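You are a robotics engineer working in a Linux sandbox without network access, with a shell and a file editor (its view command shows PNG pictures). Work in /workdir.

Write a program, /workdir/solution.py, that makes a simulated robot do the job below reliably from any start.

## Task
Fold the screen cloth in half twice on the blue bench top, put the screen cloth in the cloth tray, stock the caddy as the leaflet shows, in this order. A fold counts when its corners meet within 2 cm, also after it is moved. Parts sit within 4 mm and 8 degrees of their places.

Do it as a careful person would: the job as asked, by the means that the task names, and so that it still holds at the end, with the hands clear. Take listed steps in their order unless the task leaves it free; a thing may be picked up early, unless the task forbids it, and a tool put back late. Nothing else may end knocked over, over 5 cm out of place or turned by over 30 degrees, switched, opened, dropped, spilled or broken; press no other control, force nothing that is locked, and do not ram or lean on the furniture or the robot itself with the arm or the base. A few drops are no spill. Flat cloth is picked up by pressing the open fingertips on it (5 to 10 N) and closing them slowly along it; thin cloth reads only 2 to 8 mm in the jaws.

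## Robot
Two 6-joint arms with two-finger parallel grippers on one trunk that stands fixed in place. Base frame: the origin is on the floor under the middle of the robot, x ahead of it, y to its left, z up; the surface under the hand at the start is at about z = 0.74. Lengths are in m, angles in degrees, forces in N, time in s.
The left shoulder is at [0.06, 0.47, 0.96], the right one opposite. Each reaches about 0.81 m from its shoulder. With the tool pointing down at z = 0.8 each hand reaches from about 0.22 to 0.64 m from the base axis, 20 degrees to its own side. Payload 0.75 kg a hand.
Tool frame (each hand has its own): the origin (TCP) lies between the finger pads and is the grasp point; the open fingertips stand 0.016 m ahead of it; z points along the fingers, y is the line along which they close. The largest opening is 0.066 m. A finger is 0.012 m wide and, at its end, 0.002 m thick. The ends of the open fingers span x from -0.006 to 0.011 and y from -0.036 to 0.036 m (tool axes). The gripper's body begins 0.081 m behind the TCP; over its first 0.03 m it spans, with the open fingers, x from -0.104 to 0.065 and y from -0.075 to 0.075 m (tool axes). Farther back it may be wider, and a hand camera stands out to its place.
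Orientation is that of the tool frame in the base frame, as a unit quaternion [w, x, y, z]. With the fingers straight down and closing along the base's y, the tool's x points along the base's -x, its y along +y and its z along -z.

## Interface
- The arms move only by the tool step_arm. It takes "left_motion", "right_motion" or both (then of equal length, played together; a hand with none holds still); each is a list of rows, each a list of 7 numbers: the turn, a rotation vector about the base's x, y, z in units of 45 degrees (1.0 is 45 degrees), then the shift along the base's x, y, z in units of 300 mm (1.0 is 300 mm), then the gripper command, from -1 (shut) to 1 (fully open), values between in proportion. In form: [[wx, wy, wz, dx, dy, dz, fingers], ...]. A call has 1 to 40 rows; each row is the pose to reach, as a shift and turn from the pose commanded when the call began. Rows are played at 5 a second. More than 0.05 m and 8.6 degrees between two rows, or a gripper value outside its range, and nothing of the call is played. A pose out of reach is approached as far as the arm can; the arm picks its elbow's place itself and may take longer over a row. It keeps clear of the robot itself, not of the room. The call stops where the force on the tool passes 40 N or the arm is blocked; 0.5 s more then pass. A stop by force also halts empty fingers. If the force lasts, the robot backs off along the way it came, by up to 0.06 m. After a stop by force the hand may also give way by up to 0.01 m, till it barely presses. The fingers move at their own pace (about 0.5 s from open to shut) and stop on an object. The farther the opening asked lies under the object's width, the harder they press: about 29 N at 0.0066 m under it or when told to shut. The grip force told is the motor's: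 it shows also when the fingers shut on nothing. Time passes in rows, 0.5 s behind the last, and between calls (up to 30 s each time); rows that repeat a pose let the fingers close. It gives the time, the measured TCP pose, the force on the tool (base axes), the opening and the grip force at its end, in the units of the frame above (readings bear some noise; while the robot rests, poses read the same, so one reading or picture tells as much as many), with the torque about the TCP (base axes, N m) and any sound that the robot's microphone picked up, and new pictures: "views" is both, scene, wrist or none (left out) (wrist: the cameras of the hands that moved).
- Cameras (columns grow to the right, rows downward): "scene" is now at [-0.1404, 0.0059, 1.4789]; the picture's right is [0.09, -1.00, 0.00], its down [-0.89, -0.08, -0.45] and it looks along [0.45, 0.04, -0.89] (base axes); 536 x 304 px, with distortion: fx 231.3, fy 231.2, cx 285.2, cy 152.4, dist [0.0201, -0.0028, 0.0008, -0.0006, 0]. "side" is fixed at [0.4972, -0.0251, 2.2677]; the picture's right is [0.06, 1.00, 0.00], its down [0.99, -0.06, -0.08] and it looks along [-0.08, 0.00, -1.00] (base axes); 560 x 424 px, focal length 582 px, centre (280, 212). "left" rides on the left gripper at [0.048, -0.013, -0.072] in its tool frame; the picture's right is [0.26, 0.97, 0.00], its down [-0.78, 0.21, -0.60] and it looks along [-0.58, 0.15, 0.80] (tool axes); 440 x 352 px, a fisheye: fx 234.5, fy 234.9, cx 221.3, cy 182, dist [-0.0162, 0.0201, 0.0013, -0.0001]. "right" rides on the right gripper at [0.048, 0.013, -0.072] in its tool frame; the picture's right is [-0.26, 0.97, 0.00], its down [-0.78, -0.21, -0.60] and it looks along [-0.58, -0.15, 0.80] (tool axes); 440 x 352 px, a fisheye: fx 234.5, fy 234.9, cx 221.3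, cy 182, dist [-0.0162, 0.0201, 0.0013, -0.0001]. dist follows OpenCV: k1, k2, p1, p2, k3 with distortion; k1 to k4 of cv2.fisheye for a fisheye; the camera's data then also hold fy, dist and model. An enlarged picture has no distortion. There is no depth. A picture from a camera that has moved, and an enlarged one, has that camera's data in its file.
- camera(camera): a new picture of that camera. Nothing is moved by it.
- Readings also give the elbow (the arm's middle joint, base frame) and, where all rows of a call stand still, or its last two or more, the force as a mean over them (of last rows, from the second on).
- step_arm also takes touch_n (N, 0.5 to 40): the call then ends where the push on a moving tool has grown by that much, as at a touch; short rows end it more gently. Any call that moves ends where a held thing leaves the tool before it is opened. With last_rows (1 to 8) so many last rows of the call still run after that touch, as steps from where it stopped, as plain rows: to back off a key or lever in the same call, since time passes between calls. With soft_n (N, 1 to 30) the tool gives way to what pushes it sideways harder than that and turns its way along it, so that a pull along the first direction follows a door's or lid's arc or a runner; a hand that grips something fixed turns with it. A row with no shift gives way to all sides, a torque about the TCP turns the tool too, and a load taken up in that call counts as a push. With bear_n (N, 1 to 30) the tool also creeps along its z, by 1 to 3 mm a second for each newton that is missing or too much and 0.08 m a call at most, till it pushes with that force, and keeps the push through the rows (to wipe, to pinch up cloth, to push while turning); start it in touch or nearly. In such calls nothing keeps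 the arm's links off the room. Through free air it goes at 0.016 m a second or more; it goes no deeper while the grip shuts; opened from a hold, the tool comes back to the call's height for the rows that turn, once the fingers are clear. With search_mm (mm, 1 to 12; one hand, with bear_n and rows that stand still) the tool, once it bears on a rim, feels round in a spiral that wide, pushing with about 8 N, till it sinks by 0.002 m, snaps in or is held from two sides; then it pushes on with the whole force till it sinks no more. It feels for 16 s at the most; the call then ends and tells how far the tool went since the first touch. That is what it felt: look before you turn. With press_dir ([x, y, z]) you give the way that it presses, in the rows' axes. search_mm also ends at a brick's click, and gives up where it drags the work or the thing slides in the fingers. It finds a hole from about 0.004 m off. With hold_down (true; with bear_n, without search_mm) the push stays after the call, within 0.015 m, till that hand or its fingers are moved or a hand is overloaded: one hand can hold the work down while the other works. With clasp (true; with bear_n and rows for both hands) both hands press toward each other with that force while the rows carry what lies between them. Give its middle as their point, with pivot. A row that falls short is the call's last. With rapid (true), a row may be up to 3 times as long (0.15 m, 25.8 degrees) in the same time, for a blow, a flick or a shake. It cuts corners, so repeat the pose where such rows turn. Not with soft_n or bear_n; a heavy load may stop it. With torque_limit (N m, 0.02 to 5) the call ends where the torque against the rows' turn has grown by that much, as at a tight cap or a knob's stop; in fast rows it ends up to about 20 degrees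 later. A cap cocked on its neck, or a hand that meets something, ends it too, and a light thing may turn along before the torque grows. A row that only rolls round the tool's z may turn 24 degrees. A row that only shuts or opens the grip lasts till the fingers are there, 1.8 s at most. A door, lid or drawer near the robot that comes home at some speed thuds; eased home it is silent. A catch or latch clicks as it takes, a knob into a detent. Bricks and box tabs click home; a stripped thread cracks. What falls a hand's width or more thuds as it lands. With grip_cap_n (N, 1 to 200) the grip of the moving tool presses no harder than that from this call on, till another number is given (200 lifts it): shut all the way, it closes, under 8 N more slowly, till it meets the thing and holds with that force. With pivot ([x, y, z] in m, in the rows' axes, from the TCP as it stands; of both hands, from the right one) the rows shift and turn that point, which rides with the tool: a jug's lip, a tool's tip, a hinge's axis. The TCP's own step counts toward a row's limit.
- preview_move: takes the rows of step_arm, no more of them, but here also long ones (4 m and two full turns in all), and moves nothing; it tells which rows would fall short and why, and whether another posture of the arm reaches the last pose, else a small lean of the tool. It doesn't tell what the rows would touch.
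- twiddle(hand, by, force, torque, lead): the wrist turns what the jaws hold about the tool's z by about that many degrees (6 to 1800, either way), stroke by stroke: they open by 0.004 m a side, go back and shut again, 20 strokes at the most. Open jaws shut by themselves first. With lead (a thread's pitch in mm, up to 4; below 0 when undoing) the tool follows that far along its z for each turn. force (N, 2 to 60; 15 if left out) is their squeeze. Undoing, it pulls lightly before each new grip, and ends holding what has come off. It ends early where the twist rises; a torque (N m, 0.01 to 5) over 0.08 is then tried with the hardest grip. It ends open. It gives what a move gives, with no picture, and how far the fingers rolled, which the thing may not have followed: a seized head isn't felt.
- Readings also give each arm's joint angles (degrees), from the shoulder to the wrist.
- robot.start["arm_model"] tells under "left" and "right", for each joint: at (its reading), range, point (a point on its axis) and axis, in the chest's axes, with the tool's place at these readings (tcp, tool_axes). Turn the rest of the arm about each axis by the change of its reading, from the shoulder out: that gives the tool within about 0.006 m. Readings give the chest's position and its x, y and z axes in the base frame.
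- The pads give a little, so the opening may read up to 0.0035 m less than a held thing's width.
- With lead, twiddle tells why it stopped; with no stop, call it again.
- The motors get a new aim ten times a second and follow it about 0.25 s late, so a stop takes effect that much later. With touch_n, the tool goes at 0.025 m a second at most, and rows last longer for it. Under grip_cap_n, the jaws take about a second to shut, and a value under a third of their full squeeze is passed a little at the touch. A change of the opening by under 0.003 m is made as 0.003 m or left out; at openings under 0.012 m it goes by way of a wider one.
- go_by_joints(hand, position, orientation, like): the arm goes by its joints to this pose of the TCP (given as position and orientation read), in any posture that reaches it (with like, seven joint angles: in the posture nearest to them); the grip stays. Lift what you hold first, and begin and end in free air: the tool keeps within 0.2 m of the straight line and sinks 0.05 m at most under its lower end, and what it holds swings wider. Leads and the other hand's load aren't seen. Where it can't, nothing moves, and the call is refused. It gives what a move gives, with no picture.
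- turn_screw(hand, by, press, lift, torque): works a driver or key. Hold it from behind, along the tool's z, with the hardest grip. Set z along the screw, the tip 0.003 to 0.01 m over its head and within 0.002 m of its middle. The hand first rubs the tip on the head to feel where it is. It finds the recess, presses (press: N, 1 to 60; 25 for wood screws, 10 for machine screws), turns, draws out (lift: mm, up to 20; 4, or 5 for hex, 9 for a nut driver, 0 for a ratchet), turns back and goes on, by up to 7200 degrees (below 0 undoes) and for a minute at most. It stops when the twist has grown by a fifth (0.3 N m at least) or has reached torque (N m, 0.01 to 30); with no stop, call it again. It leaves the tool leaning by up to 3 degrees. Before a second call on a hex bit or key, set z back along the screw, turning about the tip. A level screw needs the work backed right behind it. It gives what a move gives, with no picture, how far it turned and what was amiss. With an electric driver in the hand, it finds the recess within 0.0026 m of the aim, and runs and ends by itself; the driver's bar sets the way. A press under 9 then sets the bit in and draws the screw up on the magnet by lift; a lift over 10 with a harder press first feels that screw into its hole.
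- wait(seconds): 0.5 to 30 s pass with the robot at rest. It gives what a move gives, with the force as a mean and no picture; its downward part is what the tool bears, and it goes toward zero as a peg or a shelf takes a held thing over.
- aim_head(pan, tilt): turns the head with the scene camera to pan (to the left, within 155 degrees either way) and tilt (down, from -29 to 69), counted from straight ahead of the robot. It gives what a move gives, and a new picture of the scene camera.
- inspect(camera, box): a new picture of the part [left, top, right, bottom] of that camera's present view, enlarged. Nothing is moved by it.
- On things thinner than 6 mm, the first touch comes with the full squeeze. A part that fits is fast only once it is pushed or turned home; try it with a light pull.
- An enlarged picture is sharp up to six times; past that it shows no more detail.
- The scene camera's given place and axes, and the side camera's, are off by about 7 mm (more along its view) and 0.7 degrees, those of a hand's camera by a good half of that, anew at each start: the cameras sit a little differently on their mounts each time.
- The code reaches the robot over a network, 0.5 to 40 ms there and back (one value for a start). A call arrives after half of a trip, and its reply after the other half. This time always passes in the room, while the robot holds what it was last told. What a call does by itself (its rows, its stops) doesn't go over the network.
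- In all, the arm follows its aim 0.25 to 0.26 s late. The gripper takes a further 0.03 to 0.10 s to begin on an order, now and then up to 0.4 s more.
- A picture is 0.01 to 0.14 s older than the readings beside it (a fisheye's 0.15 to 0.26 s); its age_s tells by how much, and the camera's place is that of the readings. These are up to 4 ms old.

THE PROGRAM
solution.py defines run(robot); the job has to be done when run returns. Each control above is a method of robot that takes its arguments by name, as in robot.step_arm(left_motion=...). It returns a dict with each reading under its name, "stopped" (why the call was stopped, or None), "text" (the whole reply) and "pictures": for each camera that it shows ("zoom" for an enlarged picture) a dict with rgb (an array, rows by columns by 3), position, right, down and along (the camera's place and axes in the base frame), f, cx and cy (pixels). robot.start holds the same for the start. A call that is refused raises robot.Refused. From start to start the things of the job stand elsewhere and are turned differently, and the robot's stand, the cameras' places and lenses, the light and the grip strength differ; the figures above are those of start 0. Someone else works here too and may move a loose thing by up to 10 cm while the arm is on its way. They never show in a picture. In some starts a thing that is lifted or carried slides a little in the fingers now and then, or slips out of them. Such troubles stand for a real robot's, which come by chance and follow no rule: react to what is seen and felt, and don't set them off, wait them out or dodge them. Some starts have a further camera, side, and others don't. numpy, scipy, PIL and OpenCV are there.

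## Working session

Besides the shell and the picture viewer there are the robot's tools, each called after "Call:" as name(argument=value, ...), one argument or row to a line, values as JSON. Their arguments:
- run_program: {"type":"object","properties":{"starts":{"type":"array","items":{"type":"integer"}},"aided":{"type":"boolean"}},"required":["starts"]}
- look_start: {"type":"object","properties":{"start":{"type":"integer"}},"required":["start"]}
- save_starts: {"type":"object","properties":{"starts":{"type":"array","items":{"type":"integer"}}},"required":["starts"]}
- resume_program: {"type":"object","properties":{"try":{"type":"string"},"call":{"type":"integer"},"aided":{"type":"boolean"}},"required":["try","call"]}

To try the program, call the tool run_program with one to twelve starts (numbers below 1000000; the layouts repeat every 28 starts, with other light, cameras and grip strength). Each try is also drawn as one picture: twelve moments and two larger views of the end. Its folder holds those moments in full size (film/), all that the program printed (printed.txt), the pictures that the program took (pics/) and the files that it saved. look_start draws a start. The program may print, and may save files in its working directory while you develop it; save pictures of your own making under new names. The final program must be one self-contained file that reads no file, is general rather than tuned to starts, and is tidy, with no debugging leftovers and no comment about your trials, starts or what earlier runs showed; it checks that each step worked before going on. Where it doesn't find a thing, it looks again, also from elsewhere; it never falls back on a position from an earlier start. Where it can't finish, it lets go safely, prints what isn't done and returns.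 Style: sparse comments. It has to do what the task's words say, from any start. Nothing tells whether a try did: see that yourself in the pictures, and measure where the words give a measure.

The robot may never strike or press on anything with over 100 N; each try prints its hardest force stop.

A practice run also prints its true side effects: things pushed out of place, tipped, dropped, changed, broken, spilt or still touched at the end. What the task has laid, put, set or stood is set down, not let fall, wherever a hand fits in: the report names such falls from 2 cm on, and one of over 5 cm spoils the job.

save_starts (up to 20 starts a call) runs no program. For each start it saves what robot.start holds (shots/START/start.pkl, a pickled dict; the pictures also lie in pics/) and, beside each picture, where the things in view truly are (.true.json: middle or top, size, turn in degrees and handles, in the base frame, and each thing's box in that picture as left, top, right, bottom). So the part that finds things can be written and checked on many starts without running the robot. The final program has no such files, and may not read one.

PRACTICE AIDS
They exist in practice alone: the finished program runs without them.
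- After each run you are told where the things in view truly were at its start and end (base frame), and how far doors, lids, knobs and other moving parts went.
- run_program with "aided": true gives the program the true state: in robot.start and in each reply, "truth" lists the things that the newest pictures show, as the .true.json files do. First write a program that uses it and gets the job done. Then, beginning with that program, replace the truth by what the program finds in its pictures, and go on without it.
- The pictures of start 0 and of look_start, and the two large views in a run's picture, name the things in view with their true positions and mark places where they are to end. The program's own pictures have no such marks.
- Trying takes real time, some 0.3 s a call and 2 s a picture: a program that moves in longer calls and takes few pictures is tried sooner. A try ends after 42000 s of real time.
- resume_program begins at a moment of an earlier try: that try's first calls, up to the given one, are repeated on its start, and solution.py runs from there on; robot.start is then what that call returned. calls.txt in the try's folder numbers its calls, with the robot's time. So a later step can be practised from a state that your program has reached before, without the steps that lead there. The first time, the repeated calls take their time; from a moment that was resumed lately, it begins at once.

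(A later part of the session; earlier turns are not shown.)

```bash
cd /workdir && cat src/a_base.py src/b_rig.py
```

```text
"""Fold the screen cloth twice, lay it in its tray and stock the cleaning caddy."""
import cv2
import numpy as np
from scipy.ndimage import gaussian_filter1d
from scipy.optimize import least_squares
from scipy.spatial import cKDTree
from scipy.spatial.transform import Rotation

HANDS = ("left", "right")
BENCH = 0.74
CLOTH_Z = BENCH + 0.001
CLOTH_SIDE = 0.30
TIP = 0.016
PAD_X = 0.003
FULL_GAP = 0.066
STIFFNESS = 1300
UP = np.array([0.0, 0.0, 1.0])


class Failed(Exception):
    pass


def norm(v):
    return np.linalg.norm(v, axis=-1)


def unit(v):
    v = np.asarray(v, float)
    return v / (norm(v)[..., None] + 1e-12)


def left_of(v):
    return np.stack([-v[..., 1], v[..., 0]], -1)


def cross2(a, b):
    return a[..., 0] * b[..., 1] - a[..., 1] * b[..., 0]


def bearing(v):
    return np.degrees(np.arctan2(v[..., 1], v[..., 0]))


def toward(degrees):
    return np.stack([np.cos(np.radians(degrees)), np.sin(np.radians(degrees))], -1)


def wrap(degrees):
    return (degrees + 180) % 360 - 180


def at(xy, z):
    xy = np.asarray(xy, float)[..., :2]
    return np.concatenate([xy, np.broadcast_to(z, xy.shape[:-1])[..., None]], -1)


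def turn(v):
    return cv2.Rodrigues(np.asarray(v, float))[0]


def turn_of(R):
    return Rotation.from_matrix(R).as_rotvec()


def axes(pose):
    """A pose is x, y, z, heading of the tool's -x, tilt of the fingers toward it, roll."""
    h, t, r = np.radians(pose[3:6])
    return turn([0, 0, h]) @ turn([0, -t, 0]) @ turn([r, 0, 0]) @ np.diag([-1.0, 1.0, -1.0])


def pose_of(p, R):
    h, t, r = Rotation.from_matrix(R @ np.diag([-1.0, 1.0, -1.0])).as_euler("ZYX", degrees=True)
    return np.array([*p, h, -t, r])


def raised(pose, by):
    return np.asarray(pose, float) + [0, 0, by, 0, 0, 0]


def rigid_fit(a, b):
    """Angle in degrees and shift that lay the plane points a on b."""
    a0, b0 = a - a.mean(0), b - b.mean(0)
    angle = np.degrees(np.arctan2(cross2(a0, b0).sum(), (a0 * b0).sum()))
    return angle, b.mean(0) - spun(a.mean(0), angle)


def spun(xy, degrees):
    xy, way = np.asarray(xy), toward(degrees)
    return xy[..., :1] * way + xy[..., 1:] * left_of(way)


class View:
    """A picture with its lens; p and R are the camera's calibrated place and axes."""

    def __init__(self, picture, owner):
        self.owner = owner
        self.rgb = np.asarray(picture["rgb"], np.float32)
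        self.f = np.array([picture["f"], picture.get("fy", picture["f"])])
        self.centre = np.array([picture["cx"], picture["cy"]])
        self.lens, self.dist = picture.get("model"), picture.get("dist")
        R = Rotation.from_matrix(np.array([picture[k] for k in ("right", "down", "along")]).T).as_matrix()
        self.given = self.p, self.R = np.array(picture["position"], float), R
        self.size = np.array(self.rgb.shape[1::-1])
        self.likeness = {}

    def bend(self, d):
        x, y, z = d[..., 0], d[..., 1], d[..., 2]
        if self.lens == "fisheye":
            r = np.hypot(x, y) + 1e-12
            t = np.arctan2(r, z)
            return d[..., :2] * (t * np.polyval([*self.dist[::-1], 1], t * t) / r)[..., None]
        z = np.maximum(z, 1e-3)
        a, b = x / z, y / z
        if self.dist is None:
            return np.stack([a, b], -1)
        k1, k2, p1, p2, k3 = self.dist
        r2 = np.minimum(a * a + b * b, 4)
        m = 1 + r2 * (k1 + r2 * (k2 + r2 * k3))
        return np.stack([a * m + 2 * p1 * a * b + p2 * (r2 + 2 * a * a),
                         b * m + 2 * p2 * a * b + p1 * (r2 + 2 * b * b)], -1)

    def pixel(self, points):
        return self.centre + self.f * self.bend((np.asarray(points) - self.p) @ self.R)

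    def rays(self, pixels):
        want = (np.asarray(pixels, float) - self.centre) / self.f
        guess = want.copy()
        for _ in range(8):
            if self.lens == "fisheye":
                t = norm(guess)[..., None] + 1e-12
                d = np.concatenate([guess / t * np.sin(t), np.cos(t)], -1)
            else:
                d = at(guess, 1.0)
            guess += want - self.bend(d)
        return unit(d)

    def ground(self, pixels, z):
        return meet_level(self.p, self.R, self.rays(pixels), z)

    def shows(self, pixels, margin=2):
        return ((pixels >= margin) & (pixels < self.size - 1 - margin)).all(-1)


def meet_level(p, R, rays, z):
    d = rays @ R.T
    return p[:2] + d[..., :2] * ((z - p[2]) / np.minimum(d[..., 2], -1e-3))[..., None]


def sample(image, pixels, outside=0.0):
    flat = np.asarray(pixels, np.float32).reshape(-1, 2)
    n = len(flat)
    grid = np.concatenate([flat, np.zeros((1024 - n % 1024, 2), np.float32)]).reshape(-1, 1024, 2)
    out = cv2.remap(image, grid, None, cv2.INTER_LINEAR, borderValue=(outside,) * 4)
    return out.reshape((-1,) + image.shape[2:])[:n].reshape(pixels.shape[:-1] + image.shape[2:])


def blur(image, sigma):
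    return cv2.GaussianBlur(np.asarray(image, np.float32), (0, 0), sigma)


def disc(radius):
    return cv2.getStructuringElement(cv2.MORPH_ELLIPSE, (2 * radius + 1,) * 2)


def grown(mask, radius):
    change = cv2.dilate if radius > 0 else cv2.erode
    return change(mask.astype(np.uint8), disc(abs(radius))) > 0


class Arm:
    JOINTS = [0, 1, 3, 4, 5, 6]
    REACH = 0.592
    SAG = np.radians([0, -3.0, -1.27, -2.0, -0.95, 0])
    STICK = np.radians([[0.18, 0.33, 0.21, 0.16, 0.23, 0.21], [0, 1.82, 0.84, 0, 0, 0]])

    def __init__(self, start, hand):
        model, chest = start["arm_model"][hand], np.array(start["chest position"])
        self.home = np.radians(model["at"])[self.JOINTS]
        self.range = np.radians(model["range"])[self.JOINTS] + [0.025, -0.025]
        self.points = np.array(model["point"])[self.JOINTS] + chest
        self.dirs = unit(np.array(model["axis"])[self.JOINTS])
        self.tcp = np.array(model["tcp"]) + chest
        self.tool = Rotation.from_matrix(np.array(model["tool_axes"]).T).as_matrix()
        self.shoulder = self.points[1].copy()
        self.hand_length = norm(self.tcp - self.points[4])
        self.aim, self.doubt = None, 0.0
        self.order = float(np.clip(start[hand + "_finger_gap"], 0, FULL_GAP))

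    def chain(self, q):
        R, t, points, dirs = np.eye(3), np.zeros(3), [], []
        for point, axis, angle in zip(self.points, self.dirs, q - self.home):
            points.append(R @ point + t)
            dirs.append(R @ axis)
            Q = turn(dirs[-1] * angle)
            R, t = Q @ R, Q @ (t - points[-1]) + points[-1]
        return R @ self.tcp + t, R @ self.tool, np.array(points), np.array(dirs)

    def forward(self, q):
        return self.chain(q)[:2]

    def inverse(self, p, R, q, reach=REACH + 0.012):
        wrist = p - R[:, 2] * self.hand_length - self.points[1]
        p = p - unit(wrist) * max(0.0, norm(wrist) - reach)
        for _ in range(40):
            here, now, points, dirs = self.chain(q)
            miss = np.r_[p - here, turn_of(R @ now.T)]
            if np.abs(miss).max() < 2e-5:
                break
            J = np.c_[np.cross(dirs, here - points), dirs].T
            step = np.linalg.solve(J.T @ J + 1e-6 * np.eye(6), J.T @ miss)
            q = q + step / max(1.0, np.abs(step).max() / 0.3)
        return q

    def band(self, q):
        """A joint rests while its aim leads it by its sag, give or take its friction; both grow with the lever."""
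        tcp, _, points, dirs = self.chain(q)
        lever = (np.cross(UP, np.array([tcp, points[4], points[4], tcp, tcp, tcp]) - points) * dirs).sum(1)
        return self.SAG * lever, self.STICK[0] + self.STICK[1] * np.abs(lever)

    def aimed(self, q):
        return self.inverse(*self.aim, q)

    def guess_aim(self, q, sagged):
        self.aim, self.doubt = self.forward(q + sagged * self.band(q)[0]), 4.0

    def learn_aim(self, q, expected):
        """Corrects the reckoned aim by how far the joints are from where they should have come to rest."""
        limit = np.radians(0.4 + self.doubt)
        gain = self.doubt / (self.doubt + 1)
        self.aim = self.forward(self.aimed(q) + gain * np.clip(q - expected, -limit, limit))
        self.doubt = gain + 0.03

    def stretch(self, pose):
        return norm(pose[:3] - axes(pose)[:, 2] * self.hand_length - self.shoulder)

    def outward(self, xy):
        return bearing(np.asarray(xy)[..., :2] - self.shoulder[:2])

    def unwound(self, pose):
        """The same pose, its heading counted the way that the wrist can roll to it."""
        pose = np.array(pose, float)
        out = self.outward(pose)
        pose[3] = out + wrap(pose[3] - out)
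        return pose


class Calibration:
    """Errors of the scene camera, the joints and the hand cameras, fitted to all that was seen."""
    SPAN = {"scene": slice(0, 6), "left": slice(6, 21), "right": slice(21, 36)}
    HAND_SPREAD = np.r_[[0.005] * 3, np.radians([0.4] * 3 + [1.5, 1, 1, 3, 3, 2]), [0.008] * 3]
    SPREAD = np.r_[[0.009] * 3, np.radians([0.7] * 3), HAND_SPREAD, HAND_SPREAD]

    def __init__(self, arms):
        self.arms, self.x, self.terms = arms, np.zeros(36), []

    def joint_error(self, hand, x=None):
        x = (self.x if x is None else x)[self.SPAN[hand]]
        arm = self.arms[hand]
        return x[6:12], x[12:] + arm.tcp - arm.forward(arm.home + x[6:12])[0]

    def carried(self, hand, q, p, R, x=None):
        """Where something truly is that the readings at joints q put at p, R."""
        offset, shift = self.joint_error(hand, x)
        (a, A), (b, B) = self.arms[hand].forward(q), self.arms[hand].forward(q + offset)
        return B @ A.T @ (p - a) + b + shift, B @ A.T @ R

    def mounted(self, view, x):
        (p, R), error = view.given, x[self.SPAN[view.owner]]
        return p + R @ error[:3], R @ turn(error[3:6])

    def camera(self, view, x):
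        p, R = self.mounted(view, x)
        return (p, R) if view.owner == "scene" else self.carried(view.owner, view.q, p, R, x)

    def place(self, view):
        view.p, view.R = self.camera(view, self.x)
        if view.owner != "scene":
            view.tool = self.carried(view.owner, view.q, *view.read_tool)
        return view

    def add_tips(self, view, tips, pixels):
        p, R = view.read_tool
        points, rays = p + tips @ R.T, view.rays(pixels)

        def miss(x):
            c, C = self.mounted(view, x)
            return np.cross(unit((points - c) @ C), rays)[:, :2].ravel() / 0.004
        self.terms.append(((view.owner,), miss))

    def add_shared(self, view, pixels, scene, scene_pixels, z, spread, across=None):
        """Points on a level that both views show; with across, only that direction is known."""
        rays, scene_rays = view.rays(pixels), scene.rays(scene_pixels)

        def miss(x):
            d = meet_level(*self.camera(view, x), rays, z) - meet_level(*self.camera(scene, x), scene_rays, z)
            return (d.ravel() if across is None else (d * across).sum(1)) / spread
        self.terms.append(((view.owner, "scene"), miss))

    def solve(self, rounds=4):
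        for _ in range(rounds):
            H, g = np.eye(36), self.x / self.SPREAD
            for owners, miss in self.terms:
                r = miss(self.x)
                J = np.zeros((len(r), 36))
                for i in np.concatenate([np.arange(36)[self.SPAN[o]] for o in owners]):
                    x = self.x.copy()
                    x[i] += 1e-3 * self.SPREAD[i]
                    J[:, i] = (miss(x) - r) / 1e-3
                w = 1 / (1 + (r / 1.5) ** 2)
                H, g = H + J.T @ (J * w[:, None]), g + J.T @ (r * w)
            self.x = self.x - np.linalg.solve(H, g) * self.SPREAD
        for hand, arm in self.arms.items():
            arm.shoulder = arm.points[1] + self.joint_error(hand)[1]


class Rig:
    """The robot in calibrated poses, with the sag and friction of its joints made up for."""

    def __init__(self, robot):
        self.robot, self.reading = robot, dict(robot.start)
        self.arms = {hand: Arm(robot.start, hand) for hand in HANDS}
        self.calibration = Calibration(self.arms)
        self.whole, self.head = View(robot.start["pictures"]["scene"], "scene"), None
        for hand, arm in self.arms.items():
            arm.guess_aim(self.joints(hand), 0.8)

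    def take(self, reply):
        self.reading.update(reply)
        return reply

    def read_tool(self, hand):
        w, x, y, z = self.reading[hand + "_orientation"]
        return np.array(self.reading[hand + "_position"]), Rotation.from_quat([x, y, z, w]).as_matrix()

    def joints(self, hand):
        rough = np.radians(self.reading[hand + "_joint angles"])[Arm.JOINTS]
        return self.arms[hand].inverse(*self.read_tool(hand), rough)

    def pose(self, hand):
        true = self.calibration.carried(hand, self.joints(hand), *self.read_tool(hand))
        return self.arms[hand].unwound(pose_of(*true))

    def gap(self, hand):
        return self.reading[hand + "_finger_gap"]

    def aim_head(self, pan, tilt):
        if self.head != (pan, tilt):
            self.head = pan, tilt
            self.whole = View(self.take(self.robot.aim_head(pan=pan, tilt=tilt))["pictures"]["scene"], "scene")

    def scene(self):
        self.whole = View(self.robot.camera(camera="scene")["pictures"]["scene"], "scene")
        return self.calibration.place(self.whole)

    def zoom(self, points):
        """An enlarged scene picture that holds these points."""
        pixels = self.calibration.place(self.whole).pixel(np.reshape(points, (-1, 3)))
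        size = self.whole.size
        half = size / 2 * np.clip(((np.ptp(pixels, axis=0) + 6) / size).max(), 1 / 6, 1)
        middle = np.clip((pixels.min(0) + pixels.max(0)) / 2, half, size - half)
        box = [int(v) for v in np.r_[middle - half, middle + half]]
        return self.calibration.place(View(self.robot.inspect(camera="scene", box=box)["pictures"]["zoom"], "scene"))

    def wrist(self, hand, box=None):
        if box is None:
            view = View(self.robot.camera(camera=hand)["pictures"][hand], hand)
        else:
            view = View(self.robot.inspect(camera=hand, box=[int(v) for v in box])["pictures"]["zoom"], hand)
        view.q, view.read_tool, view.gap = self.joints(hand), self.read_tool(hand), self.gap(hand)
        return self.calibration.place(view)

    def send(self, steps, **options):
        """Plays rows of turn (radians), shift and opening, keeping track of the aims; False if they were cut short."""
        motions = {hand + "_motion": np.c_[rows[:, :3] / (np.pi / 4), rows[:, 3:6] / 0.3,
                                           np.clip(2 * rows[:, 6] / FULL_GAP - 1, -1, 1)].tolist() for hand, rows in steps.items()}
        reply = self.take(self.robot.step_arm(**motions, **options))
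        short = "approached as far as" in reply["text"]
        for hand, arm in self.arms.items():
            if hand in steps:
                last = steps[hand][-1]
                arm.aim, arm.order = (arm.aim[0] + last[3:6], turn(last[:3]) @ arm.aim[1]), last[6]
            if reply["stopped"] or short and hand in steps:
                arm.guess_aim(self.joints(hand), 0 if reply["stopped"] else 1)
        return not (reply["stopped"] or short)

    def move(self, paths, gaps=None, pace=0.03, rest=1, **options):
        """Leads each hand through its poses, all in step; False if the way was cut short."""
        paths = {h: np.array([self.pose(h)] + [self.arms[h].unwound(p) for p in np.reshape(path, (-1, 6))])
                 for h, path in paths.items()}
        spans = np.max([[norm(np.diff(p[:, :3], axis=0)), norm(np.diff(p[:, 3:], axis=0)) * 0.005] for p in paths.values()], axis=0)
        counts = (np.maximum(spans[0] / pace, spans[1] / 0.0275)).astype(int) + 1
        marks = np.concatenate([k + np.linspace(0, 1, n + 1)[1:] for k, n in enumerate(counts)])
        ease = [0.45, 0.13] if spans[:, -1].max() / counts[-1] > 0.009 else []
        marks = np.r_[marks[:-1], marks[-1] - np.array(ease + [0] * (rest + 1)) / counts[-1]]
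        for hand, gap in (gaps or {}).items():
            self.arms[hand].order = gap
        for part in np.array_split(marks, (len(marks) + 39) // 40):
            steps, expected = {}, {}
            for hand, path in paths.items():
                poses = np.array([np.interp(part, np.arange(len(path)), column) for column in path.T]).T
                steps[hand], expected[hand] = self.rows(hand, poses)
            if not self.send(steps, **options):
                return False
        for hand, q in expected.items():
            self.arms[hand].learn_aim(self.joints(hand), q)
        return True

    def rows(self, hand, poses):
        """Rows that bring the hand to these poses, and the joint angles that they should end in."""
        arm, q, rows = self.arms[hand], self.joints(hand), []
        offset, shift = self.calibration.joint_error(hand)
        sag, friction = arm.band(q)
        lead, expected, step = arm.aimed(q) - q - sag, q, np.zeros(6)
        for pose in poses:
            q_next = np.clip(arm.inverse(pose[:3] - shift, axes(pose), q + offset, Arm.REACH + 0.003) - offset, *arm.range.T)
            sag, friction = arm.band(q_next)
            lead, q = np.clip(lead + 30 * (q_next - q), -friction, friction), q_next
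            expected = np.clip(expected, q + lead - friction, q + lead + friction)
            p, R = arm.forward(q + sag + lead)
            change = np.r_[turn_of(R @ arm.aim[1].T @ turn(step[:3]).T), p - arm.aim[0] - step[3:]]
            change /= max(1.0, norm(change[:3]) / np.radians(8.4), norm(change[3:]) / 0.049)
            step = np.r_[turn_of(turn(change[:3]) @ turn(step[:3])), step[3:] + change[3:]]
            rows.append([*step, arm.order])
        return np.array(rows), expected

    def push(self, steps, **options):
        """Plain rows of turn (degrees), shift and opening, which keep whatever the hand bears on."""
        return self.send({hand: np.reshape(rows, (-1, 7)) * np.r_[[np.pi / 180] * 3, [1] * 4] for hand, rows in steps.items()}, **options)

    def press(self, goals, force):
        """Lowers hands that are on their way down till they bear on what lies under them; True if all do.

        The push comes from the shoulder alone, so that the fingers do not creep.
        """
        free = {hand: np.clip(self.reading[hand + "_force"][2], 2, 7) for hand in goals}
        for _ in range(12):
            steps = {}
            for hand, goal in goals.items():
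                pose, load = self.pose(hand), self.reading[hand + "_force"][2] - free[hand]
                if load < force - 1.5:
                    fall, lever = np.clip(pose[2] - goal[2], 0, 0.006) * (load < 2), pose[:3] - self.arms[hand].shoulder
                    swing = np.cross(UP, lever) / (lever[:2] @ lever[:2]) * min((force - load) / STIFFNESS * 0.8, 0.006 - fall)
                    level = np.clip(np.degrees(turn_of(axes(goal) @ axes(pose).T)) * [0.5, 0.5, 0], -0.5, 0.5)
                    steps[hand] = [*level + np.degrees(swing), *np.cross(swing, lever) - fall * UP, self.arms[hand].order]
            if not steps or not self.push(steps):
                return not steps
        return False

    def grip(self, gaps, rows=1, rest=0, **options):
        steps = {hand: np.r_[np.linspace(self.arms[hand].order, gap, rows + 1)[1:], [gap] * rest] for hand, gap in gaps.items()}
        return self.send({hand: np.c_[np.zeros((len(step), 6)), step] for hand, step in steps.items()}, **options)
```

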